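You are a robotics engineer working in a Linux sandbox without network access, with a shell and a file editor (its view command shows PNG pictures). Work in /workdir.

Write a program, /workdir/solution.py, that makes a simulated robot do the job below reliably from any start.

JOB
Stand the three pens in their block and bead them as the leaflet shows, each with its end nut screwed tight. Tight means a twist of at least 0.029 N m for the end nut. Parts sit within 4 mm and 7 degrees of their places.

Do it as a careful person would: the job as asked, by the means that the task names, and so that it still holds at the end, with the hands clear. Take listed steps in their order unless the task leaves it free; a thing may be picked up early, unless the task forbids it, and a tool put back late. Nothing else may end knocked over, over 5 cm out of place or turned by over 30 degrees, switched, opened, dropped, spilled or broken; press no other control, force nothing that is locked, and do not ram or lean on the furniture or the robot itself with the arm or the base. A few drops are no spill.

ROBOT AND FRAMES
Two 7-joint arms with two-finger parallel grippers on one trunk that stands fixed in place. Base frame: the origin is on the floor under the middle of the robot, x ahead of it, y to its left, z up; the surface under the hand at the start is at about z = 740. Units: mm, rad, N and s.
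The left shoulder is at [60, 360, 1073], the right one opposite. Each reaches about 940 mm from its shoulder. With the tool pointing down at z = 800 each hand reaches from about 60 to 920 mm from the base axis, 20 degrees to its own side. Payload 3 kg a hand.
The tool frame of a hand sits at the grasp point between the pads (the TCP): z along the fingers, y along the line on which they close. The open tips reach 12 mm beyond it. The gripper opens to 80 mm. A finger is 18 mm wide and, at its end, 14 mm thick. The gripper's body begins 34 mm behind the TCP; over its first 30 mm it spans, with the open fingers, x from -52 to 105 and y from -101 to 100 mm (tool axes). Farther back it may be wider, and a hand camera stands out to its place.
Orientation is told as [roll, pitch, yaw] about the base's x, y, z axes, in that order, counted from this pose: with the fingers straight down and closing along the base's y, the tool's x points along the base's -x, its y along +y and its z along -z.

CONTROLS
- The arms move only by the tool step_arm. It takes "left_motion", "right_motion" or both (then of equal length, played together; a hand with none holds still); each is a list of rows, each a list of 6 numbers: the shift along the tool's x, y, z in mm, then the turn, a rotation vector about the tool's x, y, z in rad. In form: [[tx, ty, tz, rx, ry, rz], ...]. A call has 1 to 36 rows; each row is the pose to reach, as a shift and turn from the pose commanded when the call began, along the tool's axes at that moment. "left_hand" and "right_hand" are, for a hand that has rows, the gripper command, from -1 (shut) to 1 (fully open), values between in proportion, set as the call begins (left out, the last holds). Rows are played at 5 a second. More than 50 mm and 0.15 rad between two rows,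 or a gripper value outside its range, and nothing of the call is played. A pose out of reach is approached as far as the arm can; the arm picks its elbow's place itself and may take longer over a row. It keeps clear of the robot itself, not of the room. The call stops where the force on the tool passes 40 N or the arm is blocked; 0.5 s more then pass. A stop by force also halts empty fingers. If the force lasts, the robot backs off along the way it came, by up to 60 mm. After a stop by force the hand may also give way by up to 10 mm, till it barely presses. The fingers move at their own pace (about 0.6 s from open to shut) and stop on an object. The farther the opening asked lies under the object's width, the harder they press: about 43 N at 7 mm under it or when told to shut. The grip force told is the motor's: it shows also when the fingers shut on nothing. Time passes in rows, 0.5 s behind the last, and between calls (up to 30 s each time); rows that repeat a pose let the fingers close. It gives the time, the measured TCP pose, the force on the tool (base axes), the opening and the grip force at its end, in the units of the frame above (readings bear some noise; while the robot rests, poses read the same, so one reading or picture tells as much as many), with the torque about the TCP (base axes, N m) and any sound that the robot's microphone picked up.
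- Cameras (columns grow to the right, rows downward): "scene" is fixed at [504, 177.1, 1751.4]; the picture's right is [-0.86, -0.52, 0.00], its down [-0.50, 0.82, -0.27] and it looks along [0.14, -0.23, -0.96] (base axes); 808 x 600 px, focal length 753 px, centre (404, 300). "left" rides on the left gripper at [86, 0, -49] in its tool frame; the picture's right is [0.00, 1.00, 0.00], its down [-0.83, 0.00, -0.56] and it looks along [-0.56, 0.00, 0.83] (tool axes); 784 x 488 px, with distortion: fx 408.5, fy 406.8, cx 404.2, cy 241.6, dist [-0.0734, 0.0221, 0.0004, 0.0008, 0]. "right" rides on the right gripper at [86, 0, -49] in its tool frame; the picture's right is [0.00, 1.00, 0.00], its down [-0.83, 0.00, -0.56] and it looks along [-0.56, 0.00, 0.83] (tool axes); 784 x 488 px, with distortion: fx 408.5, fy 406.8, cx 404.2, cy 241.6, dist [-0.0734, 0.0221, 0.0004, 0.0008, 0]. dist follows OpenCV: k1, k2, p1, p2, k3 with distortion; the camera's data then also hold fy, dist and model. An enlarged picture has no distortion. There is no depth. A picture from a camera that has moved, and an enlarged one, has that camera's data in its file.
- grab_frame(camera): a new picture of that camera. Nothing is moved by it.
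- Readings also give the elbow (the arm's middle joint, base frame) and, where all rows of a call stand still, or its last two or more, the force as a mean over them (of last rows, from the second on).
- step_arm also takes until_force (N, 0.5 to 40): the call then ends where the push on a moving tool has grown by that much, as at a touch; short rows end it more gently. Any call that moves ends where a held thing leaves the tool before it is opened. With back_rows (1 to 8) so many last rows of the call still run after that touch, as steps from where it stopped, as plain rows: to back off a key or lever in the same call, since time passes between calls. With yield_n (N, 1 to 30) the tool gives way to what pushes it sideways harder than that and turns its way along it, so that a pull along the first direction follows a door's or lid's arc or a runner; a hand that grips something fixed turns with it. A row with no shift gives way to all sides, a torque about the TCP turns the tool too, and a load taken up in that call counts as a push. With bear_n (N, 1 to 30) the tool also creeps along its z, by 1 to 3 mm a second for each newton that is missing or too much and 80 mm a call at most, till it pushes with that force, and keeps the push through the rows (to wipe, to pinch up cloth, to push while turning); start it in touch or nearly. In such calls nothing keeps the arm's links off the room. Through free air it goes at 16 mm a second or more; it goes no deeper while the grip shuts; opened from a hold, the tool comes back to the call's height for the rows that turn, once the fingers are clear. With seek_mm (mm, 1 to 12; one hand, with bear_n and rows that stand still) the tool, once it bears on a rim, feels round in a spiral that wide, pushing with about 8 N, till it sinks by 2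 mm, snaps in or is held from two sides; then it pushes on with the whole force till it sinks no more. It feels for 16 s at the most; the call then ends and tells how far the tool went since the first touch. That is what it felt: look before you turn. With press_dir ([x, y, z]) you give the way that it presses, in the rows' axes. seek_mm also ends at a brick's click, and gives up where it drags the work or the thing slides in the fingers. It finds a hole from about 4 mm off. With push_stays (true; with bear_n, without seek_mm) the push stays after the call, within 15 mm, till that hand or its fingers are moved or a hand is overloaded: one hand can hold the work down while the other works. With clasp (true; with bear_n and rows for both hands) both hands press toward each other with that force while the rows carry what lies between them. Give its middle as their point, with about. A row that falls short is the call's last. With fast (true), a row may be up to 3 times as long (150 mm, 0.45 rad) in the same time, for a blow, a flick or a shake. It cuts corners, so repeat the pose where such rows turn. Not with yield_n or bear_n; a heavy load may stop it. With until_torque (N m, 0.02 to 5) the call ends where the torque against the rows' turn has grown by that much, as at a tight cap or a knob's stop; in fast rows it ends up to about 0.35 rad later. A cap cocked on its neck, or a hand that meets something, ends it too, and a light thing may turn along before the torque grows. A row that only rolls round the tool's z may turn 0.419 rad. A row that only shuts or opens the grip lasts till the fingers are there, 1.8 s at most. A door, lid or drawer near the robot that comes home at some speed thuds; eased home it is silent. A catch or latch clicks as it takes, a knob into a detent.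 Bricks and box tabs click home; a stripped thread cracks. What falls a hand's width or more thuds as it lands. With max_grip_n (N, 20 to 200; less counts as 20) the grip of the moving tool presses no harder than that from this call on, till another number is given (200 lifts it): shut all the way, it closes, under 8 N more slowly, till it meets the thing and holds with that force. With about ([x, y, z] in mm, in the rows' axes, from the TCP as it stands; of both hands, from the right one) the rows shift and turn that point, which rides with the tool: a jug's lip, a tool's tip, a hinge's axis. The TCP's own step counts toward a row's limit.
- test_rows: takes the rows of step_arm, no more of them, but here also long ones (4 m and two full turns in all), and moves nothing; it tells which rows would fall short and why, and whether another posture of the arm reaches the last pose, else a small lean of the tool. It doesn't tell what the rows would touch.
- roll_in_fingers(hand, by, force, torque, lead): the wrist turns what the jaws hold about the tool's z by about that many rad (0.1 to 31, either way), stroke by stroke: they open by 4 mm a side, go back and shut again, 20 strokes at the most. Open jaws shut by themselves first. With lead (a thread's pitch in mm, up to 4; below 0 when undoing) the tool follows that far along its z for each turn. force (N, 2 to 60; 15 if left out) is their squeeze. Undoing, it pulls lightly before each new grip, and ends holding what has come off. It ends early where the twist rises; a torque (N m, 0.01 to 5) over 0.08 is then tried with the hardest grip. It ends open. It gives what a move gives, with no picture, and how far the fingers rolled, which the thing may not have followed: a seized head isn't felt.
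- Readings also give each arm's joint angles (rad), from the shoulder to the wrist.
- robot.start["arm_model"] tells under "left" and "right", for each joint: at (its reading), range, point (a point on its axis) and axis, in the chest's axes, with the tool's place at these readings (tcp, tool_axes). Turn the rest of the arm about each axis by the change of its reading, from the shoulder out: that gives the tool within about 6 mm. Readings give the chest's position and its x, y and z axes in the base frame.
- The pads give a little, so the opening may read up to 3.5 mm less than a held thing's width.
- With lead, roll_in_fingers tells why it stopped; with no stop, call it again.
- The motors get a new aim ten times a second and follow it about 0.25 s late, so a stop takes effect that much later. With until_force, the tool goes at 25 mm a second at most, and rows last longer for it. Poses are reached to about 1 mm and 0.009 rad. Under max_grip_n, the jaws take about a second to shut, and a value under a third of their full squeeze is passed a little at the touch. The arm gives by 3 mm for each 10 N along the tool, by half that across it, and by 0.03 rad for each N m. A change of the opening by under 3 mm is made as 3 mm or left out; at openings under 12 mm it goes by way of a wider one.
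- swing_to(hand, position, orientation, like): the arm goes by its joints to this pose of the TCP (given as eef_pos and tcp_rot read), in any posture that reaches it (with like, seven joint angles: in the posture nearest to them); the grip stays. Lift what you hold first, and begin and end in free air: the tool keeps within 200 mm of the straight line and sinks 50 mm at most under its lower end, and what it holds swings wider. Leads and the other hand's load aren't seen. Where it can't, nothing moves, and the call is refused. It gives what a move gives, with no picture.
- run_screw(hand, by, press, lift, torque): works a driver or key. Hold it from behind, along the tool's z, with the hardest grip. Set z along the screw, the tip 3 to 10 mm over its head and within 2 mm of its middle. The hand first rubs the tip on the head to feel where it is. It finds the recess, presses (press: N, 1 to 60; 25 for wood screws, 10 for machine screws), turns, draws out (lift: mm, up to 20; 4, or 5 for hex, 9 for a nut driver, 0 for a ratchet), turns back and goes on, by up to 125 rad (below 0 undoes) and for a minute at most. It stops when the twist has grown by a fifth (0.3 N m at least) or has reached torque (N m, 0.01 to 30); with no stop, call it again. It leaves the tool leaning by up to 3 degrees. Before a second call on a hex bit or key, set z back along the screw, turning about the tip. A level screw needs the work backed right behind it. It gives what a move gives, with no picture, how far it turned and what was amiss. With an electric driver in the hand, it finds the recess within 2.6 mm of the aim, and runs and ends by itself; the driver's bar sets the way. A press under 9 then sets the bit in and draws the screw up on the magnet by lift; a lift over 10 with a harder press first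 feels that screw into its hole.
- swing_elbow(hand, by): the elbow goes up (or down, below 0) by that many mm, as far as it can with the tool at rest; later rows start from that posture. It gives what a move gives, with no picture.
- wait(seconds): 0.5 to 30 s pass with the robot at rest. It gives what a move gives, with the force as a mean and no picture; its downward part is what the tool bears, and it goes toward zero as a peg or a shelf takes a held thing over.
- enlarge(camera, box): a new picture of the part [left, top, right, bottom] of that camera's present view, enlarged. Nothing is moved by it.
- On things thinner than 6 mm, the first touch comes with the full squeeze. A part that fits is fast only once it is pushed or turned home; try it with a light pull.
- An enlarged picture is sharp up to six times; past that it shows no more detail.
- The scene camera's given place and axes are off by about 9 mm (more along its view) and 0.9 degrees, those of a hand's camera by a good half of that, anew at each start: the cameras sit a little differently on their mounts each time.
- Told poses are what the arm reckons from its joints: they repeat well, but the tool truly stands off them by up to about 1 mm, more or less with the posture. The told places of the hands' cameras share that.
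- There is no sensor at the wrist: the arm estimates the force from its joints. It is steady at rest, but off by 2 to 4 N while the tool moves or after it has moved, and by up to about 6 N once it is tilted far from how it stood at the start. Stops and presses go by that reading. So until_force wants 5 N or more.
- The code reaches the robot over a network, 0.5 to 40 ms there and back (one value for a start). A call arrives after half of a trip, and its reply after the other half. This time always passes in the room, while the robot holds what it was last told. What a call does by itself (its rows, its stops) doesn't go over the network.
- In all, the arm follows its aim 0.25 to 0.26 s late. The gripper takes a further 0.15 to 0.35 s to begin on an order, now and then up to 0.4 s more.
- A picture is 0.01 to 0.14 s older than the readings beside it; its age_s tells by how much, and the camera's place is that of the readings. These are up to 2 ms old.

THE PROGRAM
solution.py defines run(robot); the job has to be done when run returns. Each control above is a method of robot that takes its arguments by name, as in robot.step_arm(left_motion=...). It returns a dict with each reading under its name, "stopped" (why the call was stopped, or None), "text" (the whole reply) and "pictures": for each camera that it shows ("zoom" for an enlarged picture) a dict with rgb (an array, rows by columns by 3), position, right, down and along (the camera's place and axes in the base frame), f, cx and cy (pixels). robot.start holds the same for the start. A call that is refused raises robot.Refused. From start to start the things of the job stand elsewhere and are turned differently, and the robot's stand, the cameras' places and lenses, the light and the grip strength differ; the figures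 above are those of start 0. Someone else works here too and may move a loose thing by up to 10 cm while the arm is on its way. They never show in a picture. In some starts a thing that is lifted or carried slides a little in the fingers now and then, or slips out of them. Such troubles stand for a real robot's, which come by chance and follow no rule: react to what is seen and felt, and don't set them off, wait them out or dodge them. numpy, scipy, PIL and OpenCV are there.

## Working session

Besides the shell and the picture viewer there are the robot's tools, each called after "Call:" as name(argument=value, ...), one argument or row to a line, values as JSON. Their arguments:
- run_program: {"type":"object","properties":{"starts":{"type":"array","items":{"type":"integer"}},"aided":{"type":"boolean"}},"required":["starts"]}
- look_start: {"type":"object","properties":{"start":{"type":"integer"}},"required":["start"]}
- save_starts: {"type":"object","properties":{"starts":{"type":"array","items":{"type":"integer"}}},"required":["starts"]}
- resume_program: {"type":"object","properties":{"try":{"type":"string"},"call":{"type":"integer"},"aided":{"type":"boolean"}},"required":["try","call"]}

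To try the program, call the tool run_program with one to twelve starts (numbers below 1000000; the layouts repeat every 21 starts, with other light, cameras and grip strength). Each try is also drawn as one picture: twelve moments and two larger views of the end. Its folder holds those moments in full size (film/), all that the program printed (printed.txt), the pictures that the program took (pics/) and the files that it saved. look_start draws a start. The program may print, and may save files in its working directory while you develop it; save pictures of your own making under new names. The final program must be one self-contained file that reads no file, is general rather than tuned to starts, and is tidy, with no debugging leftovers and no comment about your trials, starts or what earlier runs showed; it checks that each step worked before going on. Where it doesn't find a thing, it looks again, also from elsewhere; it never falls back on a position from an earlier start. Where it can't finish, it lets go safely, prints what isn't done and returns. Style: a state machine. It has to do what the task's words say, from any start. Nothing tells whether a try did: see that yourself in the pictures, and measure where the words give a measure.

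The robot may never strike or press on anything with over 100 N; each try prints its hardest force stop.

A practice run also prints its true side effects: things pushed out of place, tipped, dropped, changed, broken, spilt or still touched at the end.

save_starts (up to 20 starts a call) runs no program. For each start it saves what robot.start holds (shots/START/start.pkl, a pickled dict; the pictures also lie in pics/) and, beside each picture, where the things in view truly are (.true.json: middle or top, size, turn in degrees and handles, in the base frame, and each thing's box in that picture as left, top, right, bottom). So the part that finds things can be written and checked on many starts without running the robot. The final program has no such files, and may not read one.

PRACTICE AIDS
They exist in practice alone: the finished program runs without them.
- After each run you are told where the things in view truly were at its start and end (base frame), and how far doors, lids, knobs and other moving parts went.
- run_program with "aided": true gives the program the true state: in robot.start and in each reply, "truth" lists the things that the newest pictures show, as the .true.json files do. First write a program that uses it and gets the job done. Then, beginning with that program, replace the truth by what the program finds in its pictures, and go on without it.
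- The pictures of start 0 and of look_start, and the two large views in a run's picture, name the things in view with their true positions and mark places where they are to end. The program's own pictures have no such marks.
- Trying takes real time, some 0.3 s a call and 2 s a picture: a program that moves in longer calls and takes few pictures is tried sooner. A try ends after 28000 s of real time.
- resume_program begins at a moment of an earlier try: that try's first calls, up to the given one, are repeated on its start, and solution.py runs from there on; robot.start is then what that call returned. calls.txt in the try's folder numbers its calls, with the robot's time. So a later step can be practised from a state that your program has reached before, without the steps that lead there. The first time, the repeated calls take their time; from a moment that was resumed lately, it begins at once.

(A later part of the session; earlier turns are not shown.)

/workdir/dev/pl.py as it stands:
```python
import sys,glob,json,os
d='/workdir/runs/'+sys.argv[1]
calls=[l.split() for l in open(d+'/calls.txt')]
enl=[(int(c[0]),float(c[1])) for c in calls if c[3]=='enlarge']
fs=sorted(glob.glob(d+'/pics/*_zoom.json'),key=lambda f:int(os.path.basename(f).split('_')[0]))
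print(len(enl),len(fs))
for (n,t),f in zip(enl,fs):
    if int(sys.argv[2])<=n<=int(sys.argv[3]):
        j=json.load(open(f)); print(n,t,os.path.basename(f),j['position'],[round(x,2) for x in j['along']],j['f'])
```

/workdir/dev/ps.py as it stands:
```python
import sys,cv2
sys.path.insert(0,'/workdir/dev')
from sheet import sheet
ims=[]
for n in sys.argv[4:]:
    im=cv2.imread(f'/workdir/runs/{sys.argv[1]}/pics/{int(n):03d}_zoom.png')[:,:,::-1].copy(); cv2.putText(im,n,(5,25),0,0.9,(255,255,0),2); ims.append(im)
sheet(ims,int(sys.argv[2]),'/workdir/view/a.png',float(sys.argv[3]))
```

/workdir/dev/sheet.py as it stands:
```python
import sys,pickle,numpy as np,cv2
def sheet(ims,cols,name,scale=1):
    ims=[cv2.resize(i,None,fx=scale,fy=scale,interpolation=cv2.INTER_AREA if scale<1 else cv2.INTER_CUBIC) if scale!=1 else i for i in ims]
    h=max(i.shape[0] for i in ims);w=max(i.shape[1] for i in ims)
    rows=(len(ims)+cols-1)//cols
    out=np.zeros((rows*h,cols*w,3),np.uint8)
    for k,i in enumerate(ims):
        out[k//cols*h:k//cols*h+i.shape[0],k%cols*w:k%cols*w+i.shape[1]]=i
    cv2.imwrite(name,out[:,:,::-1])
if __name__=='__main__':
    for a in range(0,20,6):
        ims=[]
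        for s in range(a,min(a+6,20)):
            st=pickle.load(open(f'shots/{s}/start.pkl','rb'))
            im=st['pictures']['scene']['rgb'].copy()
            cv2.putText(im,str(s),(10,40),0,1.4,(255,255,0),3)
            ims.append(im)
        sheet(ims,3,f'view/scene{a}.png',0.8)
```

```bash
cd /workdir && sed -n 1,420p src/g_job.py
```

```text
# ----------------------------------------------------------------------------------------- the state machine

SURVEYS = ((640, 0, 10), (730, 50, 25), (560, -40, 0), (680, -20, 18))     # x, sideways shift and tilt of the hand
CALIBRATION = ((180, 0, 290, 110), (180, 0, 290, -110), (180, 25, 240, 0), (180, -20, 250, 0), (240, 0, 250, 60),
               (120, 0, 250, -60), (70, 10, 250, 50), (20, 30, 250, -50), (-70, 10, 250, 0))    # see calibrate
WOOD_TINT = np.array([1.0, 0.0, -1.0])
LEAFLET_SLOPE, LEAFLET_HEIGHT = 2.0, 220.0
AGREEMENT = {"round": 0.6, "diamond": 0.6, "barrel": 0.55, "nut": 0.48, "pen": 0.45, "block": 0.55, "stacked": 0.37}
MOST_SETBACKS, MOST_MOVES, MOST_LEEWAY = 20, 10, 9
STROKE, STROKES, STROKE_START, PITCH, TWIST = 4.8, 7, -3.35, 0.35, 0.05


class Job:
    """Each state is a method that does one step, checks it and returns the next state."""

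    def __init__(self, robot):
        self.robot = robot
        self.left, self.right = self.arms = Arm(robot, "left"), Arm(robot, "right")
        self.table = Table(*self.arms)
        self.overview = []                          # the pictures of the latest survey
        self.grasp, self.purpose = None, None       # what is being fetched, and the state that it is for
        self.board_seen = 0.0                       # how well the board showed before a part was taken off it
        self.setbacks, self.misses = 0, 0

    def run(self, state):
        while state:
            try:
                state = state()
            except (Setback, self.robot.Refused) as trouble:
                print(f"Setback in {state.__name__}: {trouble}")
                self.setbacks += 1
                state = self.recover if self.setbacks <= MOST_SETBACKS else self.finish

    # ------------------------------------------------------------------------------------------ looking

    def use(self, arm):
        """Gets the other arm out of the way."""
        self.table.other(arm).park()
        return arm

    def study(self, points, distance, margin, tilts=(0, 15, -12), azimuths=None):
        """Two close pictures of some points."""
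        arm, p, R = self.table.vantage(np.atleast_2d(points).mean(axis=0), distance, tilts, azimuths)
        self.use(arm).travel(p - WIDE_BASE * R[:, 1], R)
        return arm.stereo(p, R, WIDE_BASE, points, margin)

    def fit_block(self, views):
        block = self.table.block
        turns = [turn(UP * angle) @ block.R for angle in sorted(np.arange(-0.1, 0.11, 0.025), key=abs)]
        p, R, agreement = locate(SHAPES["block"], views, block.p, turns, (12, 12, 0), [3, 3, 3, 0, 0, 0.05])
        if agreement < AGREEMENT["block"]:
            raise Setback("the block is not where it was")
        block.p, block.R = p, R

    def measure_block(self):
        """Finds the block's exact pose and, while it is empty, which side has the label."""
        block, approach = self.table.block, self.table.approach()
        corners = block.p + SHAPES["block"].corners @ block.R.T
        views = self.study(corners, 290, 20, (0, -12, 10), (approach + 180, approach))
        self.fit_block(views)
        if not any(pen.placed for pen in self.table.pens):
            facing = np.sign((views[0].eye - block.p) @ block.R[:, 1])
            side = block.p + cuboid(range(-40, 41, 4), (32 * facing,), range(16, 31, 2)) @ block.R.T
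            labelled = np.mean([coloured(view.colours(side), "pale") for view in views]) > 0.25
            if labelled == (facing > 0):
                block.R = turn(UP * np.pi) @ block.R

    def identify_parts(self, spot, wanted, sightings):
        """Looks closely at a spot for one of some parts of a colour, and shares out all sightings among them anew."""
        try:
            views = self.study(spot, 270, 26)
        except OutOfSight:
            return
        sightings.append({})
        known = [part.p for part in self.table.loose(self.table.parts) if part.colour == wanted[0].colour]
        for kind in {part.kind for part in wanted}:
            p, R, agreement = recognise(kind, views, spot)
            hovers = (SHAPES[kind].solids[0] @ R[2]).min() + p[2] - self.table.floor_under(p) > 9
            new = not hovers and all(norm(p - place) > 8 for place in known)
            if agreement > AGREEMENT[kind] and has_colour(views, p, wanted[0].colour) and new:
                sightings[-1][kind] = (self.find_hole(views, p, R) if kind == "round" else (p, R)) + (agreement,)
        nothing = (None, np.eye(3), 0.0)
        choices = [[sighting.get(part.kind, nothing) for part, sighting in zip(wanted, order)]
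                   for order in itertools.permutations(sightings + [{}] * len(wanted), len(wanted))]
        for part, pose in zip(wanted, max(choices, key=lambda poses: sum(pose[2] for pose in poses))):
            part.p, part.R = pose[:2]

    def search(self, parts, share_of, radius):
        """Keeps those parts that still show at their places, and looks closely at the other spots for the rest."""
        table, tasks = self.table, []
        for colour in sorted({part.colour for part in parts}):
            alike, share = [part for part in parts if part.colour == colour], share_of(colour) * table.free
            for part in table.loose(alike):
                off = norm(GRID - part.p[:2])
                if any(off[cell_of(spot)] < 10 for spot in find_spots(share * (off < 30), radius, 0.2)):
                    share = share * (off > radius + 4)
                else:
                    part.p = None
            wanted, sightings = [part for part in alike if part.p is None], []
            tasks += [(max(rank + 1 - len(wanted), 0), -spot[1], spot, wanted, sightings)
                      for rank, spot in enumerate(find_spots(share, radius, 0.2))]
        for _, _, spot, wanted, sightings in sorted(tasks, key=lambda task: task[:2]):
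            known = [part.p[:2] for part in table.loose(parts)]
            if any(part.p is None for part in wanted) and all(norm(spot - place) > radius + 6 for place in known):
                self.identify_parts(at_height(spot, TABLE + 13), wanted, sightings)
        for part in table.loose(parts):
            table.free &= norm(GRID - part.p[:2]) > 15

    def find_hole(self, views, p, R):
        """The pose of a round bead, which is looked at from other sides till its hole is in plain view."""
        for turned in (0, 90, 45):
            if max(abs(unit(view.eye - p) @ R[:, 2]) for view in views) > 0.55:
                break
            try:
                sides = azimuth_of(R[:, 2]) + turned + np.r_[0, 30, -30, 180, 150, -150]
                views = self.study(p, 230, 22, azimuths=list(sides))
            except OutOfSight:
                continue
            p, R, _ = recognise("round", views, p)
        return p, R

    def identify_pen(self, pen, centre, azimuth):
        """Looks closely at a pen whose barrel is about at a place, either way round; once handled, it may slope."""
        sides = 180 + wrapped(2 * azimuth) / 2 + np.r_[0, 180, 35, -35, 145, -145, 90, -90]    # best along the pen
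        try:
            views = self.study(centre + np.outer((-105, 105), heading(azimuth)), 290, 15, azimuths=list(sides))
        except OutOfSight:
            return
        found, propped = [], pen.moves > 0 or self.misses > 0
        slopes, rise = (sorted(np.arange(-4, 5) * 0.12, key=abs), 10) if propped else ([0], 0)
        for way in (azimuth, azimuth + 180):
            turns = [pointing(heading(way + off) + slope * UP) for slope in slopes for off in (0, -2, 2, -4, 4, -7, 7)]
            found.append(locate(SHAPES["pen"], views, centre + rise * UP - 50 * heading(way), turns,
                                (13 + rise / 2, 13 + rise / 2, 8 + rise), [3, 3, 4, 0.05, 0.05, 0.05]))
        for p, R, agreement in sorted(found, key=lambda pose: pose[2]):
            if agreement > AGREEMENT["pen"] and has_colour(views, p + 45 * R[:, 2], pen.colour):
                pen.p, pen.R = p, R

    def sight(self, pen, views, count, pieces):
        """Measures a standing pen by its topmost pieces and the hole that it leans in. Returns whether they show."""
        seat = self.table.seat(pen)
        p, R, agreement = locate(pen.shape(count, pieces), views, seat, LEANS, (7, 7, 2), [1, 1, 1, 0.015, 0.015, 0])
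        if agreement > AGREEMENT["pen"]:
            top = p + PEN_LENGTH * R[:, 2]
            pen.R = pointing(unit(top - seat - HOLE_DEPTH * UP))
            pen.p = top - PEN_LENGTH * pen.axis
        return agreement > AGREEMENT["pen"]

    def shows_on(self, pen, layer, views):
        """Whether a pen's bead or nut shows in its place."""
        part, place = pen.parts[layer], pen.point(SEATS[layer])
        p, _, agreement = locate(SHAPES[part.kind], views, place, [pen.R], (4, 4, 3), [2, 2, 2, 0, 0, 0])
        return agreement > AGREEMENT["stacked"] and has_colour(views, p, part.colour)

    def review(self, pen):
        """Looks from the side whether a pen stands in its hole and which of its parts are on it."""
        seat, approach = self.table.seat(pen), self.table.approach()
        views = self.study(seat + np.outer((45, 165), UP), 210, 15, (-25, -12),
                           [approach + turned for turned in (180, 215, 145, 0, 35, -35)])
        believed = sum(part.placed for part in pen.parts)
        counts = sorted(range(5), key=lambda count: abs(count - believed - 0.1))
        pen.placed = has_colour(views, seat + 66 * UP, pen.colour) and any(self.sight(pen, views, n, 5) for n in counts)
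        for layer, part in enumerate(pen.parts):
            part.placed = pen.placed and self.shows_on(pen, layer, views)
        pen.tight &= pen.parts[3].placed

    def agreement_of(self, thing, arm):
        """How well the block or the board shows in its place."""
        return match(SHAPES[thing.kind], [arm.look()], thing.p, [thing.R], (3, 3, 0), 1.0)[2]

    def in_hand(self, grasp):
        """How far the held thing seems to have slid in the tool frame, its axes there, and the agreement."""
        arm, shape = grasp.arm, grasp.shape
        p, R = grasp.place + arm.R @ grasp.bias, arm.R @ grasp.axes
        views = [arm.look(p + shape.corners @ R.T, 8)]
        spread = [2, 2, 2.6] if grasp.thing.kind == "pen" else [0.3, 0.3, 2.6]
        q, Q, agreement = locate(shape, views, p, [R], (0, 0, 7), np.r_[spread, 0.15 * np.abs(arm.R[:, 1])])
        return (q - p + (Q - R) @ shape.middle) @ arm.R, arm.R.T @ Q, agreement

    def check_hold(self, grasp):
        """Makes sure that the thing is still in the fingers, and notes where it has slid to."""
        self.check_width(grasp.arm, grasp.thing, grasp.width)
        if grasp.shape:
            slid, axes, agreement = self.in_hand(grasp)
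            astray = self.purpose == self.thread and norm(slid) > 3     # one picture can't tell which way it is off
            if astray or agreement < AGREEMENT[grasp.thing.kind] - 0.15:
                raise Setback(f"the {grasp.thing} does not sit well in the fingers")
            if norm(slid) > 1.0:
                grasp.offset = grasp.offset + slid
            if norm(axes[:, 2] - grasp.axes[:, 2]) > 0.04:
                grasp.offset, grasp.axes = grasp.offset + (grasp.axes - axes) @ grasp.shape.middle, axes

    def check_width(self, arm, thing, width):
        if not holds(arm, width):
            raise Setback(f"the {thing} is not between the fingers")

    # ------------------------------------------------------------------------------------------- moving

    def carry(self, grasp, p, R):
        """Takes a held thing to above or below a pose, as low as the way allows, so that it could not fall far."""
        arm, balls = grasp.arm, self.table.obstacles(grasp.thing)
        rises, ceiling = ((15, np.inf), SWING_Z) if is_level(R) else ((15, 60, np.inf), SAFE_Z)
        levels = [min(arm.p[2] + rise, ceiling) for rise in rises]
        courses = arm.courses(p, R) if is_level(R) == is_level(arm.R) else ()
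        way = next(filter(None, (low_way(arm, course, balls, levels) for course in courses)), None)
        if way is None:
            arm.travel(at_height(p, SAFE_Z), R)
        stride = 60 if grasp.thing.kind == "pen" else np.inf        # a pen that slides may be left hanging by its rod
        for goal in way or ():
            for place, axes in poses_between((arm.p, arm.R), goal, int(norm(goal[0] - arm.p) / stride) + 2):
                if not arm.is_at(place, axes):
                    arm.go(place, axes, pace=22)
                self.check_width(arm, grasp.thing, grasp.width)

    def lower(self, grasp, p, R):
        """Carries the held thing to a pose, lowers it till it touches and lets it go."""
        arm, thing = grasp.arm, grasp.thing
        if not arm.is_at(at_height(p, arm.p[2]), R):
            self.carry(grasp, p, R)
        arm.go(p + 14 * UP, R, until_force=20)
        arm.move(p, R, until_force=7, pace=3)
        thing.p, thing.R = grasp.place, arm.R @ grasp.axes
        self.let_go(arm)

    def put_back(self, arm):
        """Returns what a hand still carries to the place that it was taken from."""
        grasp = arm.load
        if grasp:
            arm.play(np.zeros((3, 6)))
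            if holds(arm, grasp.width):
                R = grasp.R if isinstance(grasp.thing, Part) else grasp.thing.R @ grasp.axes.T
                self.lower(grasp, grasp.thing.p - R @ grasp.offset, R)
            grasp.thing.p, arm.load = None, None

    def put_down(self, arm):
        """Lowers what a hand carries onto whatever lies under it."""
        if arm.load:
            arm.move(at_height(arm.p, TABLE + 12), until_force=7, pace=5)

    def grip_barrel(self, pen):
        """The left hand grips a standing pen's barrel from the side and sets it upright."""
        left, seat, (p, R) = self.left, self.table.seat(pen), self.table.holding_pose(pen)
        standby = p - STANDBY * R[:, 2] + 25 * UP
        if not is_level(left.R):
            self.use(left).travel(standby - 30 * R[:, 1], R)
        left.grip(30)
        views = left.stereo(standby, R, 30, seat + np.outer((40, 160), UP))
        if not self.sight(pen, views, sum(part.placed for part in pen.parts), 5):
            raise Setback(f"the {pen} is not where it was")
        lean, pivot = pointing(pen.axis), pen.point(HOLE_DEPTH - 10)
        upright = pivot + p - seat - (HOLE_DEPTH - 10) * UP
        leaning = pivot + lean @ (upright - pivot)
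        left.go(leaning - 40 * R[:, 2], lean @ R)
        left.go(leaning, lean @ R, pace=10)
        left.settle(leaning)
        left.grip(0, max_grip_n=25)
        self.check_width(left, pen, WIDTH["pen"])
        left.go(upright, R, pace=1, rest=1)

    def slide_block(self, arm, shift):
        """Shifts a hand that holds the block along the table, lets go and checks that the block has followed."""
        block, start, arm.load = self.table.block, arm.p, None
        arm.move(start + shift, pace=2.5, rest=1, until_force=25)
        block.p = block.p + at_height(arm.p - start, 0)
        self.let_go(arm)
        self.measure_block()

    def let_go(self, arm):
        """Opens the fingers and takes them clear of what they held."""
        opening = arm.load.opening if arm.load else min(arm.width + 14, 80)
        arm.load = None
        arm.grip(opening)
        if is_level(arm.R):
            arm.move(arm.p - STANDBY * heading(attitude(arm.R)[0]), pace=20)
        elif arm.p[2] < SAFE_Z:
            arm.move(at_height(arm.p, SAFE_Z + 5), rest=1)

    # ------------------------------------------------------------------------------------------- states

    def survey(self):
        """Pictures of the whole table; after a miss, from other places."""
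        x, shift, tilt = SURVEYS[self.misses % len(SURVEYS)]
        self.overview = []
        for arm in (self.right, self.left):
            self.use(arm).grip(80)
            views = []
            for y in (380, 220, 60):
                arm.travel(arm.aloft(np.array([x, arm.sign * (y + shift), 1060.0]), tool(180, tilt)), tool(180, tilt))
                views.append(arm.look())
            arm.gains = balance(views)
            self.overview += views
        return self.find_fixtures

    def find_fixtures(self):
        """Finds the table's top, the leaflet, the block, the board and the cradle."""
        table, level = self.table, Chart(self.overview, TABLE + 4)
        top = main_hull(level.share("table") > 0.5, 14)
        table.inside = depth_in(top)
        paper = main_hull(top & (level.share("pale") - level.share("table") > 0.4), 14)
        behind = CELL * np.cumsum(np.cumsum(paper, axis=0) > 0, axis=0)
        slope = np.dstack([GRID, TABLE + LEAFLET_SLOPE * behind, np.full_like(behind, 6)])[::3, ::6]
        table.leaflet = slope[(slope[..., 2] > TABLE) & (slope[..., 2] < TABLE + LEAFLET_HEIGHT)]
        table.free = top & (depth_in(behind == 0) > 14)
        dark, light = Chart(self.overview, TABLE + 32).share("dark wood"), level.share("light wood")
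        free = table.free.copy()
        for thing, share, size in ((table.block, dark, BLOCK_SIZE), (table.board, light, BOARD_SIZE),
                                   (table.cradle, light, CRADLE_SIZE)):
            centre, azimuth, score = find_bar(share * free, *size[:2], 20)
            azimuth = azimuth_of(thing.R[:, 0]) + wrapped(2 * (azimuth - azimuth_of(thing.R[:, 0]))) / 2
            thing.p, thing.R = at_height(centre, TABLE) if score > 0.3 else None, turn(UP * np.radians(azimuth))
            free &= ~thing.covers(GRID, size + 20)
        if table.block.p is None or table.board.p is None:
            return self.miss("the block or the board")
        return self.find_pens if self.left.calibrated and self.right.calibrated else self.calibrate

    def calibrate(self):
        """Finds how each camera sits on its hand, from pictures all around the block or the board."""
        for arm, thing in ((self.left, self.table.block), (self.right, self.table.board)):
            shape, views = SHAPES[thing.kind], []
            centre = thing.p + shape.middle
            for turned, tilt, distance, shift in CALIBRATION * (not arm.calibrated):
                R = tool(azimuth_of(centre - arm.shoulder) + turned, tilt)
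                p = arm.aim(centre, R, distance) + shift * R[:, 1]
                if fits(arm, p, R, 80, self.table.obstacles(), 20):
                    self.use(arm).travel(p, R)
                    views.append(arm.look())
            if views:
                share = fit(shape, views, thing.p, thing.R, [10, 10, 1.5, 0, 0, 0.1], (16, 12, 8, 5, 3, 2, 1.4, 1, 1),
                            WOOD_TINT, calibrate=True)[2]
                arm.calibrated = share > 0.66 - 0.06 * min(self.setbacks, 3)    # a soft lens never agrees well
            if not arm.calibrated:
                arm.mount = np.zeros(7)
                raise Setback(f"the pictures of the {thing} do not agree")
        return self.find_fixtures

    def find_pens(self):
        """Measures the board, the cradle and the block, and finds the pens."""
        table, chart = self.table, Chart(self.overview, TABLE + 14)
        for tray in table.loose([table.board, table.cradle]):
            tray.p, tray.R, _ = fit(SHAPES[tray.kind], self.overview, tray.p, tray.R, [5, 5, 0, 0, 0, 0.1],
                                    (8, 5, 3, 2), WOOD_TINT)
        self.measure_block()
        table.free &= (table.inside > 10) & ~table.block.covers(GRID, BLOCK_SIZE + 10)
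        for pen in table.pens:
            if pen.moves:
                self.review(pen)
            if not pen.placed:
                centre, azimuth, score = find_bar(chart.share(pen.colour) * table.free, 62, 11, 12)
                pen.p = None
                if score > 0.3:
                    self.identify_pen(pen, at_height(centre, TABLE + 14), azimuth)
                if pen.p is None:
                    return self.miss(f"the {pen}")
                table.free &= distance_to_line(GRID, pen.p[:2], pen.point(PEN_LENGTH)[:2]) > 12
        if not any(pen.moves for pen in table.pens) and sum(pen.axis for pen in table.pens) @ table.cradle.R[:, 1] < 0:
            table.cradle.R = turn(UP * np.pi) @ table.cradle.R
        return self.find_parts

    def find_parts(self):
        """Finds the beads by their colours, then the nuts and any bead in the shade as things that stand out."""
        chart, unplaced = Chart(self.overview, TABLE + 14), [part for part in self.table.parts if not part.placed]
        beads, odd = [part for part in unplaced if part.kind != "nut"], chart.seen - chart.share("table", "wood")
        self.search(beads, chart.share, 8)
        self.search([part for part in unplaced if part.kind == "nut"], lambda colour: odd, 5)
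        self.search([bead for bead in beads if bead.p is None], lambda colour: odd, 8)
        missing = [f"the {part}" for part in unplaced if part.p is None]
        if missing:
            return self.miss(", ".join(missing))
        self.misses = 0
        return self.choose

    def miss(self, what):
        print(f"Not found: {what}")
        self.misses += 1
        return self.survey if self.misses < 2 * len(SURVEYS) else self.finish

    def choose(self):
        """Picks the next step: first room is made, then the pens and their parts follow in the leaflet's order."""
        table, block, parts = self.table, self.table.block, self.table.loose(self.table.parts)
        table.site = (block.p, block.R) if any(pen.placed for pen in table.pens) else table.choose_site()
        if table.site is None:
            grasps = (grasp for grasp in table.grasps(block, spare=True) if table.dragging(grasp) is not None)
            return self.errand(next(grasps, None) if block.moves < MOST_MOVES else None, self.drag_block)
        if any(map(table.wedged, parts)):
            return self.prise
        awkward = [part for part in parts if part.moves < MOST_MOVES and not table.threading_grasp(part, table.site)]
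        grasp = self.first_to_move(awkward) or self.first_to_move(sum(map(table.blocking, awkward), []))
        if grasp:
            return self.errand(grasp, self.set_down)
        if table.site[0] is not block.p:
            footprint = balls_of("block", *table.site)
            in_the_way = [part for part in parts if gap_on_table(part.balls(), footprint) < 5]
            return self.errand(self.first_to_move(in_the_way or [block]), self.set_down)
        pens = sorted(table.loose(table.from_the_right()), key=lambda pen: not any(table.grasps(pen)))
        if pens or parts:
            return self.errand_for(*pens, *parts)
        return self.check_all if all(pen.tight for pen in table.pens) else self.hold_pen

    def errand_for(self, thing, *others):
        """Sets out to bring a pen or part to its place or, where it can't be gripped for that, to make room."""
        table = self.table
        grasp = table.threading_grasp(thing) if isinstance(thing, Part) else next(table.grasps(thing), None)
        if grasp and isinstance(thing, Part):
            return self.errand(grasp, self.thread)
        if grasp:
            clearing = self.first_to_move(table.under_hand(grasp, *grasp.pose(table.seat(thing), table.approach())))
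            return self.errand(clearing, self.set_down) if clearing else self.errand(grasp, self.insert)
        grasp = self.first_to_move([thing] + [other for other in others if room_at(thing.anchor, other.balls()) < 38])
        if grasp is None and thing.leeway < MOST_LEEWAY:
            thing.leeway += 3
            return self.choose
        if grasp is None and isinstance(thing, Part) and table.behind_block(thing):
            thing.leeway = 0
            return self.draw_block
        if grasp is None:
            thing.p = None                          # so that it is looked at afresh
        return self.errand(grasp, self.set_down)
```

```bash
cd /workdir && python3 dev/ps.py 071_start213 6 0.45 1117 1119 1125 1127 1129 1131 && sed -n 420,720p src/g_job.py
```

```text
    def first_to_move(self, things):
        """A grasp for the first of some things that can be put in a better place, or None."""
        grasps = (self.table.moving_grasp(thing) for thing in things if thing.moves < MOST_MOVES)
        return next(filter(None, grasps), None)

    def errand(self, grasp, purpose):
        if grasp is None:
            raise Setback("there is no way to take hold of the next thing")
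        self.grasp, self.purpose = grasp, purpose
        return self.fetch

    def prise(self):
        """Tips a wedged bead off its peg by closing the fingers between the bead's top and the next peg."""
        bead = next(filter(self.table.wedged, self.table.loose(self.table.parts)))
        if bead.moves >= MOST_MOVES:
            print(f"The {bead} stays stuck on the board.")
            return self.finish
        arm, p, R, span = self.table.prising(bead)
        bead.p, bead.moves = None, bead.moves + 1
        self.use(arm).grip(span + 9)
        arm.travel(p + 20 * UP, R)
        arm.settle(p + 20 * UP)
        if not arm.move(p - 8 * UP, R, until_force=8, pace=1.5) or arm.p[2] > p[2] + 3:
            raise Setback(f"the fingers did not get down beside the {bead}")
        for opening in span - np.array([6, 11, 15, 19, 23]):
            arm.play(np.tile([0, 0, 0.5, 0, 0, 0], (4, 1)), opening, max_grip_n=200)
            if opening < span - 10 and arm.width < opening + 2:
                break
        arm.move(arm.p + LIFT * UP, pace=8)
        self.let_go(arm)
        return self.survey

    def fetch(self):
        """Hovers over a thing, checks that it is still there, and grips it."""
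        plan, arm, thing = self.grasp, self.grasp.arm, self.grasp.thing
        shape = SHAPES[thing.kind]
        self.use(arm).grip(plan.opening)
        arm.travel(plan.p + (150 if thing.kind == "block" else HOVER) * UP, plan.R)
        p, thing.p = thing.p, None
        if isinstance(thing, Part) and thing.upright:               # a wrong height would shift it along the view
            p = at_height(p, np.clip(self.table.floor_under(p) + HALF_HEIGHT[thing.kind], p[2] - 3, p[2] + 3))
        if in_sight(p + thing.R @ shape.middle, arm.p, arm.R, self.table.obstacles()):
            views = [arm.look(p + shape.corners @ thing.R.T, 14)]
            p, _, agreement = locate(shape, views, p, [thing.R], (12, 12, 0), [2, 2, 0.3, 0, 0, 0])
            if agreement < AGREEMENT[thing.kind] - 0.05:
                raise Setback(f"the {thing} is not where it was")
        goal = at_height(p - plan.R @ plan.offset, plan.p[2])
        arm.go(goal + LIFT * UP, plan.R, rest=1)
        on_board = isinstance(thing, Part) and self.table.floor_under(p) > TABLE
        self.board_seen = self.agreement_of(self.table.board, arm) if on_board else 0
        hindered = arm.move(goal, plan.R, until_force=10) and arm.p[2] > goal[2] + 2.5
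        if not hindered:
            arm.settle(goal)
            arm.grip(0, max_grip_n=25 if isinstance(thing, Part) else 200)
        if hindered or not holds(arm, plan.width):
            arm.shunned += [(plan.p, plan.R)] * (thing.kind != "block")
            raise Setback(f"the fingers did not get hold of the {thing}")
        thing.p, thing.moves = p, thing.moves + 1
        self.grasp = arm.load = Grasp(arm, thing, arm.p, arm.R)
        self.grasp.offset[1] = 0
        return self.purpose if self.purpose == self.drag_block else self.lift

    def lift(self):
        """Notes how the thing sits in the fingers, lifts it and checks that it alone has come up."""
        grasp, arm, thing = self.grasp, self.grasp.arm, self.grasp.thing
        if grasp.shape:
            slid, _, agreement = self.in_hand(grasp)
            if agreement > AGREEMENT[thing.kind] and thing.kind == "pen":
                grasp.offset += slid
            elif agreement > AGREEMENT[thing.kind] and norm(slid) < 3:
                grasp.bias = slid
        arm.go(grasp.p + LIFT * UP, pace=4 if self.board_seen else 15, rest=1)
        if self.board_seen > 0.3 and self.agreement_of(self.table.board, arm) < 0.7 * self.board_seen:
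            raise Setback(f"the board comes up with the {thing}")
        self.check_hold(grasp)
        return self.purpose

    def set_down(self):
        """Sets the held thing down in a better place and looks how it has come to lie."""
        grasp, thing = self.grasp, self.grasp.thing
        pose = self.table.setting_down(grasp)
        if pose is None:
            raise Setback(f"there is no room for the {thing}")
        self.lower(grasp, *pose)
        if thing.kind == "block":
            thing.p, thing.R = at_height(thing.p, TABLE), turn(UP * np.radians(azimuth_of(thing.R[:, 0])))
            self.measure_block()
        elif thing.kind == "pen":
            centre, thing.p = thing.point(50), None
            self.identify_pen(thing, at_height(centre, TABLE + 10), azimuth_of(thing.axis))
        else:
            spot, thing.p = thing.p, None
            self.identify_parts(spot, [thing], [])
        return self.survey if thing.p is None else self.choose

    def insert(self):
        """Turns the held pen upright and stands it in its hole; where the tip meets the block, it tries beside."""
        grasp, arm, pen, table = self.grasp, self.grasp.arm, self.grasp.thing, self.table
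        approach = table.approach()
        for p, R in table.turning_poses(grasp):
            if arm.is_at(p, arm.R):
                arm.swing(p, R)
            else:
                self.carry(grasp, p, R)
                arm.go(p, R)
        p, R = grasp.pose(table.seat(pen) + (HOLE_DEPTH + 20) * UP - 25 * heading(approach), approach)
        self.carry(grasp, p, R)
        arm.go(p, R, rest=1)
        if self.agreement_of(table.block, arm) < AGREEMENT["block"] - 0.15:
            raise Setback("the block is not where it was")
        mouth = table.seat(pen) + HOLE_DEPTH * UP
        for shift in (0, 0, 5, -5):
            self.check_hold(grasp)
            arm.go(*grasp.pose(mouth + 20 * UP, approach))
            p, R = grasp.pose(mouth + 4 * UP + shift * heading(approach), approach)
            arm.go(p, R)
            arm.settle(p)
            if arm.move(p - (4 + INSERT_DEPTH) * UP, R, until_force=7, pace=4) and grasp.place[2] < mouth[2] - 6:
                if arm.move(p - (4 + INSERT_DEPTH) * UP, R, until_force=6, pace=3):     # the barrel rests on the rim
                    arm.play(np.zeros((3, 6)), bear_n=9, seek_mm=2, press_dir=(-UP @ arm.R).tolist())
            if mouth[2] - grasp.place[2] > INSERT_DEPTH - 6:
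                break
            arm.go(at_height(arm.p, p[2] + 16), pace=8, rest=1)
        else:
            raise Setback(f"the {pen} does not go into its hole")
        pen.p = None
        arm.grip(grasp.opening)
        arm.move(arm.p + 12 * UP)
        self.let_go(arm)
        views = arm.stereo(at_height(arm.p, mouth[2] + 66), arm.R, NARROW_BASE, None)
        self.fit_block(views)
        pen.placed = has_colour(views, table.seat(pen) + 63 * UP, pen.colour) and self.sight(pen, views, 0, 2)
        if not pen.placed:
            raise Setback(f"the {pen} does not stand in its hole")
        print(f"The {pen} stands.")
        return self.choose

    def thread(self):
        """Takes the held bead or nut over its pen's rod, lowers it along the rod and lets it go."""
        grasp, arm, part = self.grasp, self.grasp.arm, self.grasp.thing
        pen, layer, half = part.pen, part.layer, HALF_HEIGHT[part.kind]
        for attempt in range(3):
            azimuth = self.table.threading_azimuth(grasp)
            if azimuth is None or abs(grasp.upright_tilt) > 45:
                return self.set_down
            p, R = grasp.viewing_pose(self.table.seat(pen), azimuth)
            self.carry(grasp, p - NARROW_BASE * R[:, 1], R)
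            span = self.table.seat(pen) + np.outer((SEATS[layer] - 30, PEN_LENGTH), UP)
            if not self.sight(pen, arm.stereo(p, R, NARROW_BASE, span, 14), layer, 2):
                raise Setback(f"the rod of the {pen} is not where it was")
            ray = pen.point(PEN_LENGTH) - p - R @ CAMERA_PLACE      # depth is taken from the height, as for the part
            pen.p = pen.p + ray * (TABLE + PEN_SEAT - pen.p[2]) / ray[2]
            self.check_hold(grasp)
            arm.go(*grasp.pose(pen.point(PEN_LENGTH + half + 14), azimuth))
            p, R = grasp.pose(pen.point(PEN_LENGTH + half + 3), azimuth)
            arm.go(p, R)
            arm.settle(p)
            end, _ = grasp.pose(pen.point(part.release), azimuth)
            arm.move(end, R, until_force=7, pace=1.5 if part.kind == "nut" else 4)
            if grasp.place[2] - pen.point(PEN_LENGTH)[2] < (6.5 if part.kind == "nut" else -5):
                break
            lowest = arm.p
            arm.go(lowest + 12 * UP, rest=1)
            if layer and not self.shows_on(pen, layer - 1, [arm.look(pen.point(SEATS[layer - 1]), 22)]):
                arm.go(lowest + UP, pace=3)         # the pen came along, so the part is on its rod after all
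                break
            arm.go(p + 15 * UP)
        else:
            raise Setback(f"the {part} does not go onto the rod")
        part.p = None
        self.let_go(arm)
        part.placed = self.shows_on(pen, layer, [arm.look(pen.point(SEATS[layer]), 22)])
        if not part.placed:
            raise Setback(f"the {part} does not show on the {pen}")
        print(f"The {part} is on the {pen}.")
        return self.choose

    def drag_block(self):
        """Slides the empty block, held by an end, to where a hand can lift it."""
        shift = self.table.dragging(self.grasp)
        if shift is None:
            raise Setback("there is no room for the block")
        self.slide_block(self.grasp.arm, shift)
        return self.survey

    def draw_block(self):
        """Draws the block by its middle pen toward the robot, away from a part that no hand can get at."""
        self.grip_barrel(self.table.pens[1])
        self.left.grip(0, max_grip_n=200)           # in a light grip the block would tip instead of sliding
        self.slide_block(self.left, -DRAW * heading(self.table.approach()))
        return self.survey

    def hold_pen(self):
        """The left hand holds the next pen whose nut is loose."""
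        self.grip_barrel(self.table.next_to_tighten())
        return self.tighten

    def tighten(self):
        """The right hand runs the nut down in long strokes, then turns it till the twist is reached."""
        pen, right = self.table.next_to_tighten(), self.right
        nut = self.table.seat(pen) + SEATS[3] * UP
        R = tool(azimuth_of(nut - right.shoulder))
        p = nut + 46 * UP + 25 * R[:, 1]
        right.grip(22)
        right.travel(p + NARROW_BASE * R[:, 1], R)
        nut, _, agreement = locate(SHAPES["nut"], right.stereo(p, R, -NARROW_BASE, nut, 20), nut, [np.eye(3)],
                                   (7, 7, 3), [2, 2, 1.5, 0, 0, 0])
        if agreement < AGREEMENT["nut"] - 0.05:
            raise Setback(f"the nut does not show on the {pen}")
        right.go(nut + 40 * UP, R)
        right.roll(STROKE_START - right.joints[6])
        level = tool(attitude(right.R)[0])
        right.go(nut + 6.5 * UP, level, pace=10)
        right.settle(nut + 6.5 * UP)
        for stroke in range(STROKES):
            right.grip(0, max_grip_n=20)
            self.check_width(right, pen.parts[3], WIDTH["nut"])
            if stroke == 0:
                right.play([[0, 0, 1, 0, 0, 0]])
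            right.roll(STROKE)
            right.grip(22)
            right.roll(-STROKE if stroke < STROKES - 1 else -STROKE / 2)
        for _ in range(8):
            reply = right.read(self.robot.roll_in_fingers(hand="right", by=6.3, force=15, torque=TWIST, lead=PITCH))
            if "twist" in (reply["stopped"] or "") and reply["fingers rolled"] < 0.5:
                break
        else:
            raise Setback(f"the nut on the {pen} does not get tight")
        pen.tight = True
        print(f"The nut on the {pen} is tight.")
        right.go(at_height(right.p, SWING_Z - 20))
        self.let_go(self.left)
        return self.choose

    def check_all(self):
        """Looks at each pen once more."""
        for pen in self.table.pens:
            self.review(pen)
        if not all(part.placed for part in self.table.parts):
            raise Setback("not all of the parts show on the pens")
        return self.finish

    def recover(self):
        """Frees the hands and has the table surveyed again."""
        for arm in (self.right, self.left):
            self.put_back(arm)
            self.let_go(arm)
            arm.park()
        return self.survey

    def finish(self):
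        """Takes the hands clear and tells what is not done."""
        steps = (self.put_back, self.put_down, self.let_go, Arm.park)
        for arm, step in itertools.product((self.right, self.left), steps):
            try:
                step(arm)
            except (Setback, self.robot.Refused) as trouble:
                print(f"While leaving: {trouble}")
        undone = []
        for pen in self.table.pens:
            lacking = ", ".join(str(part) for part in pen.parts if not part.placed)
            if not pen.placed or lacking or not pen.tight:
                fault = "does not stand" if not pen.placed else f"lacks its {lacking}" if lacking else "has a loose nut"
                undone.append(f"the {pen} {fault}")
        print("Not done: " + "; ".join(undone) if undone else "The three pens are beaded and their nuts are tight.")


def run(robot):
    job = Job(robot)
    job.run(job.survey)
```

View /workdir/view/a.png

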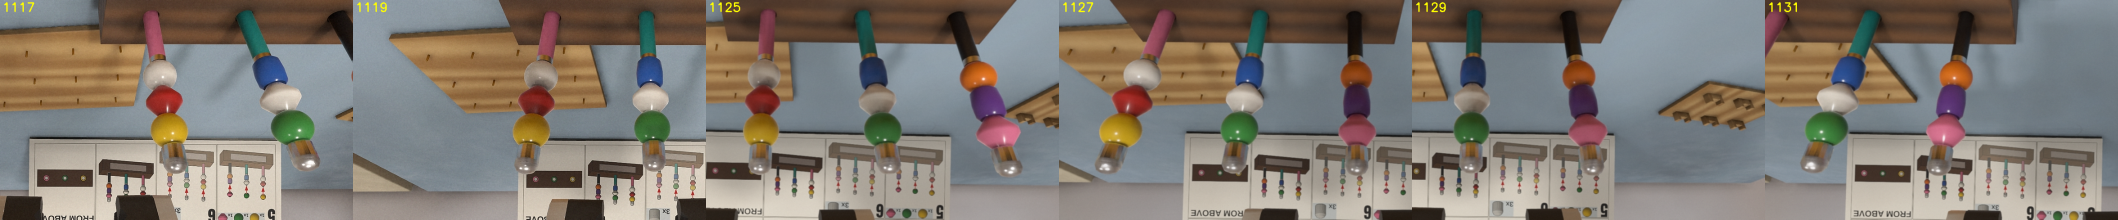

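```bash
cd /workdir && cat runs/071_start209/printed.txt | tail -14; python3 dev/pl.py 071_start209 880 1400 | awk 'NR%1==0' | cut -c1-90 | head -90
```

```text
The pink diamond bead is on the black pen.
The steel nut is on the pink pen.
The steel nut is on the teal pen.
Setback in lift: the steel nut does not sit well in the fingers
Setback in lift: the steel nut does not sit well in the fingers
Setback in lift: the steel nut does not sit well in the fingers
Setback in lift: the steel nut does not sit well in the fingers
Setback in lift: the steel nut does not sit well in the fingers
Setback in lift: the steel nut does not sit well in the fingers
The steel nut is on the black pen.
The nut on the pink pen is tight.
The nut on the teal pen is tight.
The nut on the black pen is tight.
The three pens are beaded and their nuts are tight.
390 390
883 1113.7 945_zoom.json [540.8, -315.7, 801.3] [0.56, 0.01, -0.83] 936.0
885 1115.2 947_zoom.json [540.3, -316.0, 830.8] [0.56, 0.01, -0.83] 931.6
891 1123.9 953_zoom.json [606.8, 35.5, 986.5] [0.43, 0.36, -0.83] 1168.9
893 1125.5 955_zoom.json [548.6, 104.0, 986.0] [0.43, 0.37, -0.83] 1145.6
894 1126.0 956_zoom.json [548.7, 103.8, 986.1] [0.43, 0.37, -0.83] 931.6
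901 1133.4 963_zoom.json [578.2, 65.5, 987.9] [0.43, 0.37, -0.82] 1525.3
905 1139.1 967_zoom.json [670.3, -232.1, 864.7] [0.4, 0.4, -0.83] 1273.6
907 1140.2 969_zoom.json [670.3, -232.4, 839.5] [0.4, 0.4, -0.83] 381.8
912 1145.2 974_zoom.json [671.0, -232.6, 809.9] [0.4, 0.4, -0.83] 1083.1
914 1147.7 976_zoom.json [671.0, -232.2, 839.9] [0.4, 0.4, -0.83] 381.8
915 1147.8 977_zoom.json [671.0, -232.2, 839.9] [0.4, 0.4, -0.83] 1083.1
920 1153.0 982_zoom.json [612.2, -95.7, 983.3] [0.49, 0.28, -0.82] 1339.4
922 1154.4 984_zoom.json [567.6, -17.8, 985.7] [0.49, 0.28, -0.83] 1352.5
923 1154.8 985_zoom.json [567.6, -17.8, 985.6] [0.49, 0.28, -0.83] 1083.1
931 1162.6 994_zoom.json [584.3, -60.7, 988.6] [0.49, 0.28, -0.83] 1346.1
934 1166.1 997_zoom.json [647.4, -242.0, 865.0] [0.54, 0.14, -0.83] 1326.2
936 1167.1 999_zoom.json [648.3, -242.6, 840.0] [0.54, 0.15, -0.83] 381.8
942 1173.2 1005_zoom.json [648.3, -240.6, 809.5] [0.54, 0.14, -0.83] 1114.9
944 1175.6 1007_zoom.json [648.1, -241.3, 839.7] [0.54, 0.14, -0.83] 381.8
945 1175.7 1008_zoom.json [648.1, -241.3, 839.7] [0.54, 0.14, -0.83] 1121.0
951 1183.0 1014_zoom.json [609.7, -30.5, 986.8] [0.46, 0.33, -0.82] 1381.7
953 1184.4 1016_zoom.json [556.8, 42.6, 985.6] [0.46, 0.33, -0.82] 1359.1
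954 1184.8 1017_zoom.json [556.8, 42.4, 985.6] [0.46, 0.33, -0.82] 1114.9
961 1191.6 1024_zoom.json [582.5, 7.4, 988.7] [0.46, 0.33, -0.83] 1346.1
964 1197.1 1027_zoom.json [694.9, -267.0, 864.7] [0.56, -0.0, -0.83] 1392.9
966 1198.2 1029_zoom.json [695.5, -268.0, 839.5] [0.56, 0.01, -0.83] 381.8
971 1203.2 1034_zoom.json [696.4, -267.4, 809.7] [0.56, 0.01, -0.83] 1161.0
973 1205.7 1036_zoom.json [695.8, -266.8, 839.5] [0.56, 0.01, -0.83] 381.8
974 1205.8 1037_zoom.json [695.8, -266.8, 839.5] [0.56, 0.01, -0.83] 1147.9
987 1223.5 1051_zoom.json [564.9, -380.0, 1122.5] [0.41, 0.0, -0.91] 381.8
989 1225.3 1053_zoom.json [564.7, -221.0, 1123.0] [0.41, 0.0, -0.91] 381.8
991 1227.1 1055_zoom.json [564.6, -60.2, 1122.4] [0.41, 0.0, -0.91] 381.8
996 1233.9 1060_zoom.json [563.7, 380.1, 1123.5] [0.41, -0.0, -0.91] 381.8
998 1235.5 1062_zoom.json [563.9, 220.1, 1122.3] [0.41, 0.0, -0.91] 381.8
1000 1237.2 1064_zoom.json [564.5, 59.3, 1123.1] [0.41, 0.0, -0.91] 381.8
1002 1241.8 1066_zoom.json [488.3, -20.0, 1003.2] [0.56, 0.05, -0.83] 758.1
1004 1243.2 1068_zoom.json [478.8, 100.3, 1003.1] [0.56, 0.05, -0.83] 753.0
1010 1250.6 1074_zoom.json [489.7, -102.2, 961.0] [0.85, 0.13, -0.51] 725.2
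1012 1252.2 1076_zoom.json [473.2, 17.3, 959.2] [0.85, 0.12, -0.51] 712.6
1018 1261.5 1082_zoom.json [478.2, -30.9, 961.4] [0.85, 0.12, -0.51] 698.9
1020 1263.1 1084_zoom.json [461.9, 86.6, 961.3] [0.85, 0.12, -0.51] 696.7
1022 1265.1 1086_zoom.json [469.1, 36.8, 960.7] [0.85, 0.13, -0.51] 696.0
1024 1266.7 1088_zoom.json [451.6, 155.9, 961.1] [0.85, 0.13, -0.51] 693.6
1030 1275.8 1094_zoom.json [642.6, -347.3, 976.5] [0.56, 0.07, -0.83] 2419.0
1032 1277.6 1096_zoom.json [627.1, -228.3, 975.3] [0.56, 0.07, -0.83] 2406.1
1037 1283.5 1102_zoom.json [694.4, -268.2, 864.8] [0.57, 0.0, -0.82] 1383.5
1039 1284.6 1104_zoom.json [695.2, -267.8, 840.1] [0.56, -0.0, -0.83] 381.8
1044 1289.7 1109_zoom.json [694.8, -267.8, 810.0] [0.56, 0.0, -0.83] 1161.0
1046 1292.1 1111_zoom.json [694.5, -268.2, 839.6] [0.56, 0.0, -0.83] 381.8
1047 1292.2 1112_zoom.json [694.5, -268.2, 839.6] [0.56, 0.0, -0.83] 1161.0
1059 1308.2 1124_zoom.json [564.8, -379.7, 1122.6] [0.41, -0.0, -0.91] 381.8
1061 1310.0 1126_zoom.json [564.0, -220.8, 1121.7] [0.41, 0.0, -0.91] 381.8
1063 1311.8 1128_zoom.json [565.2, -60.9, 1123.6] [0.4, 0.0, -0.91] 381.8
1067 1318.4 1132_zoom.json [564.3, 379.7, 1122.2] [0.41, 0.01, -0.91] 381.8
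1069 1320.2 1134_zoom.json [563.9, 219.9, 1123.4] [0.41, 0.0, -0.91] 381.8
1071 1322.2 1136_zoom.json [563.6, 60.8, 1123.9] [0.41, -0.0, -0.91] 381.8
1073 1326.5 1138_zoom.json [489.6, -19.3, 1002.8] [0.56, 0.05, -0.83] 751.9
1075 1328.0 1140_zoom.json [477.5, 99.5, 1003.4] [0.56, 0.05, -0.83] 759.3
1081 1335.2 1146_zoom.json [489.3, -102.4, 960.3] [0.85, 0.13, -0.51] 722.7
1083 1336.8 1148_zoom.json [473.8, 17.5, 960.6] [0.85, 0.13, -0.51] 714.8
1089 1345.9 1154_zoom.json [479.4, -30.3, 960.2] [0.85, 0.12, -0.51] 690.4
1091 1347.3 1156_zoom.json [461.2, 86.6, 960.7] [0.85, 0.12, -0.51] 694.1
1093 1349.4 1158_zoom.json [469.4, 37.3, 960.6] [0.85, 0.13, -0.51] 696.0
1095 1350.8 1160_zoom.json [451.9, 156.2, 961.0] [0.85, 0.12, -0.51] 696.7
1101 1359.9 1167_zoom.json [642.3, -347.2, 976.4] [0.56, 0.07, -0.83] 2398.8
1103 1361.7 1169_zoom.json [627.4, -226.6, 975.8] [0.56, 0.07, -0.82] 2391.2
1108 1367.6 1174_zoom.json [695.9, -266.9, 865.7] [0.57, 0.0, -0.82] 1402.0
1110 1368.7 1176_zoom.json [695.5, -266.9, 839.3] [0.56, 0.0, -0.83] 381.8
1115 1374.0 1181_zoom.json [696.0, -268.3, 809.8] [0.56, 0.01, -0.83] 1161.0
1117 1376.4 1183_zoom.json [695.5, -268.1, 840.2] [0.56, 0.01, -0.83] 381.8
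1118 1376.5 1184_zoom.json [695.5, -268.1, 840.2] [0.56, 0.01, -0.83] 1154.4
1130 1392.5 1196_zoom.json [565.4, -380.5, 1123.3] [0.41, -0.0, -0.91] 381.8
1132 1394.4 1198_zoom.json [563.9, -220.8, 1122.6] [0.41, 0.01, -0.91] 381.8
1134 1396.1 1200_zoom.json [565.2, -60.0, 1121.8] [0.41, -0.0, -0.91] 381.8
1138 1401.5 1204_zoom.json [563.4, 379.2, 1123.6] [0.41, -0.0, -0.91] 381.8
1140 1403.2 1206_zoom.json [564.0, 220.4, 1122.4] [0.41, 0.0, -0.91] 381.8
1142 1405.1 1208_zoom.json [564.9, 59.8, 1123.0] [0.4, 0.0, -0.92] 381.8
1144 1409.4 1210_zoom.json [488.5, -19.2, 1002.7] [0.56, 0.05, -0.83] 755.0
1146 1410.8 1212_zoom.json [478.1, 99.6, 1003.4] [0.56, 0.05, -0.83] 756.3
1152 1418.2 1218_zoom.json [489.5, -101.9, 960.0] [0.85, 0.13, -0.51] 722.7
1154 1419.8 1220_zoom.json [473.5, 17.0, 960.5] [0.85, 0.12, -0.51] 715.3
1160 1428.8 1227_zoom.json [479.3, -31.8, 961.1] [0.85, 0.12, -0.51] 695.6
1162 1430.5 1229_zoom.json [462.1, 86.8, 960.6] [0.85, 0.12, -0.51] 691.3
1164 1432.5 1231_zoom.json [468.8, 37.7, 960.3] [0.85, 0.12, -0.51] 696.0
1166 1433.9 1233_zoom.json [452.6, 157.1, 961.7] [0.85, 0.12, -0.51] 696.7
1172 1443.6 1239_zoom.json [642.2, -347.5, 977.1] [0.55, 0.07, -0.83] 2427.4
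1174 1445.2 1241_zoom.json [626.9, -228.3, 975.3] [0.56, 0.07, -0.83] 2406.1
1179 1451.9 1246_zoom.json [694.3, -267.6, 864.2] [0.56, -0.0, -0.82] 1383.5
1181 1453.0 1248_zoom.json [695.9, -267.7, 840.4] [0.56, 0.0, -0.83] 381.8
```

```bash
cd /workdir && python3 dev/pl.py 071_start209 1180 1480 | awk '$4 ~ /69[0-9]/ && $6 ~ /8[0-9][0-9]/' | cut -c1-90; python3 dev/ps.py 071_start209 5 0.5 974 977 1005 1008 1027 1034 1037 1109 1112 1184
```

```text
1181 1453.0 1248_zoom.json [695.9, -267.7, 840.4] [0.56, 0.0, -0.83] 381.8
1186 1458.1 1253_zoom.json [695.9, -267.9, 810.6] [0.56, 0.0, -0.83] 1168.2
1188 1460.5 1255_zoom.json [695.5, -267.5, 840.0] [0.56, 0.0, -0.83] 381.8
1189 1460.6 1256_zoom.json [695.5, -267.5, 840.1] [0.56, 0.0, -0.83] 1154.4
1250 1538.2 1318_zoom.json [695.8, -267.9, 865.5] [0.56, 0.0, -0.83] 1392.9
1252 1539.3 1320_zoom.json [696.1, -268.5, 840.1] [0.56, 0.0, -0.83] 381.8
1257 1544.6 1325_zoom.json [697.0, -269.5, 810.0] [0.56, 0.01, -0.83] 1161.0
1259 1547.0 1327_zoom.json [696.4, -269.2, 839.7] [0.56, 0.01, -0.83] 381.8
1260 1547.1 1328_zoom.json [696.4, -269.3, 839.7] [0.56, 0.01, -0.83] 1168.2
1321 1624.0 1390_zoom.json [695.6, -267.7, 864.7] [0.56, 0.0, -0.83] 1392.9
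1323 1625.0 1392_zoom.json [696.8, -267.6, 839.7] [0.56, -0.0, -0.83] 381.8
1328 1630.1 1397_zoom.json [696.5, -268.0, 809.2] [0.56, 0.0, -0.83] 1154.4
1330 1632.6 1399_zoom.json [696.6, -267.9, 839.2] [0.56, 0.0, -0.83] 381.8
1331 1632.7 1400_zoom.json [696.6, -267.9, 839.2] [0.56, 0.0, -0.83] 1154.4
1392 1711.3 1462_zoom.json [695.8, -267.6, 865.1] [0.56, -0.0, -0.83] 1392.9
1394 1712.4 1464_zoom.json [696.9, -268.2, 839.7] [0.56, 0.0, -0.83] 381.8
1399 1717.5 1469_zoom.json [696.6, -268.1, 809.9] [0.56, 0.0, -0.83] 1161.0
1401 1719.9 1471_zoom.json [696.7, -267.9, 840.2] [0.56, 0.0, -0.83] 381.8
1402 1720.0 1472_zoom.json [696.7, -267.9, 840.3] [0.56, 0.0, -0.83] 1154.4
```

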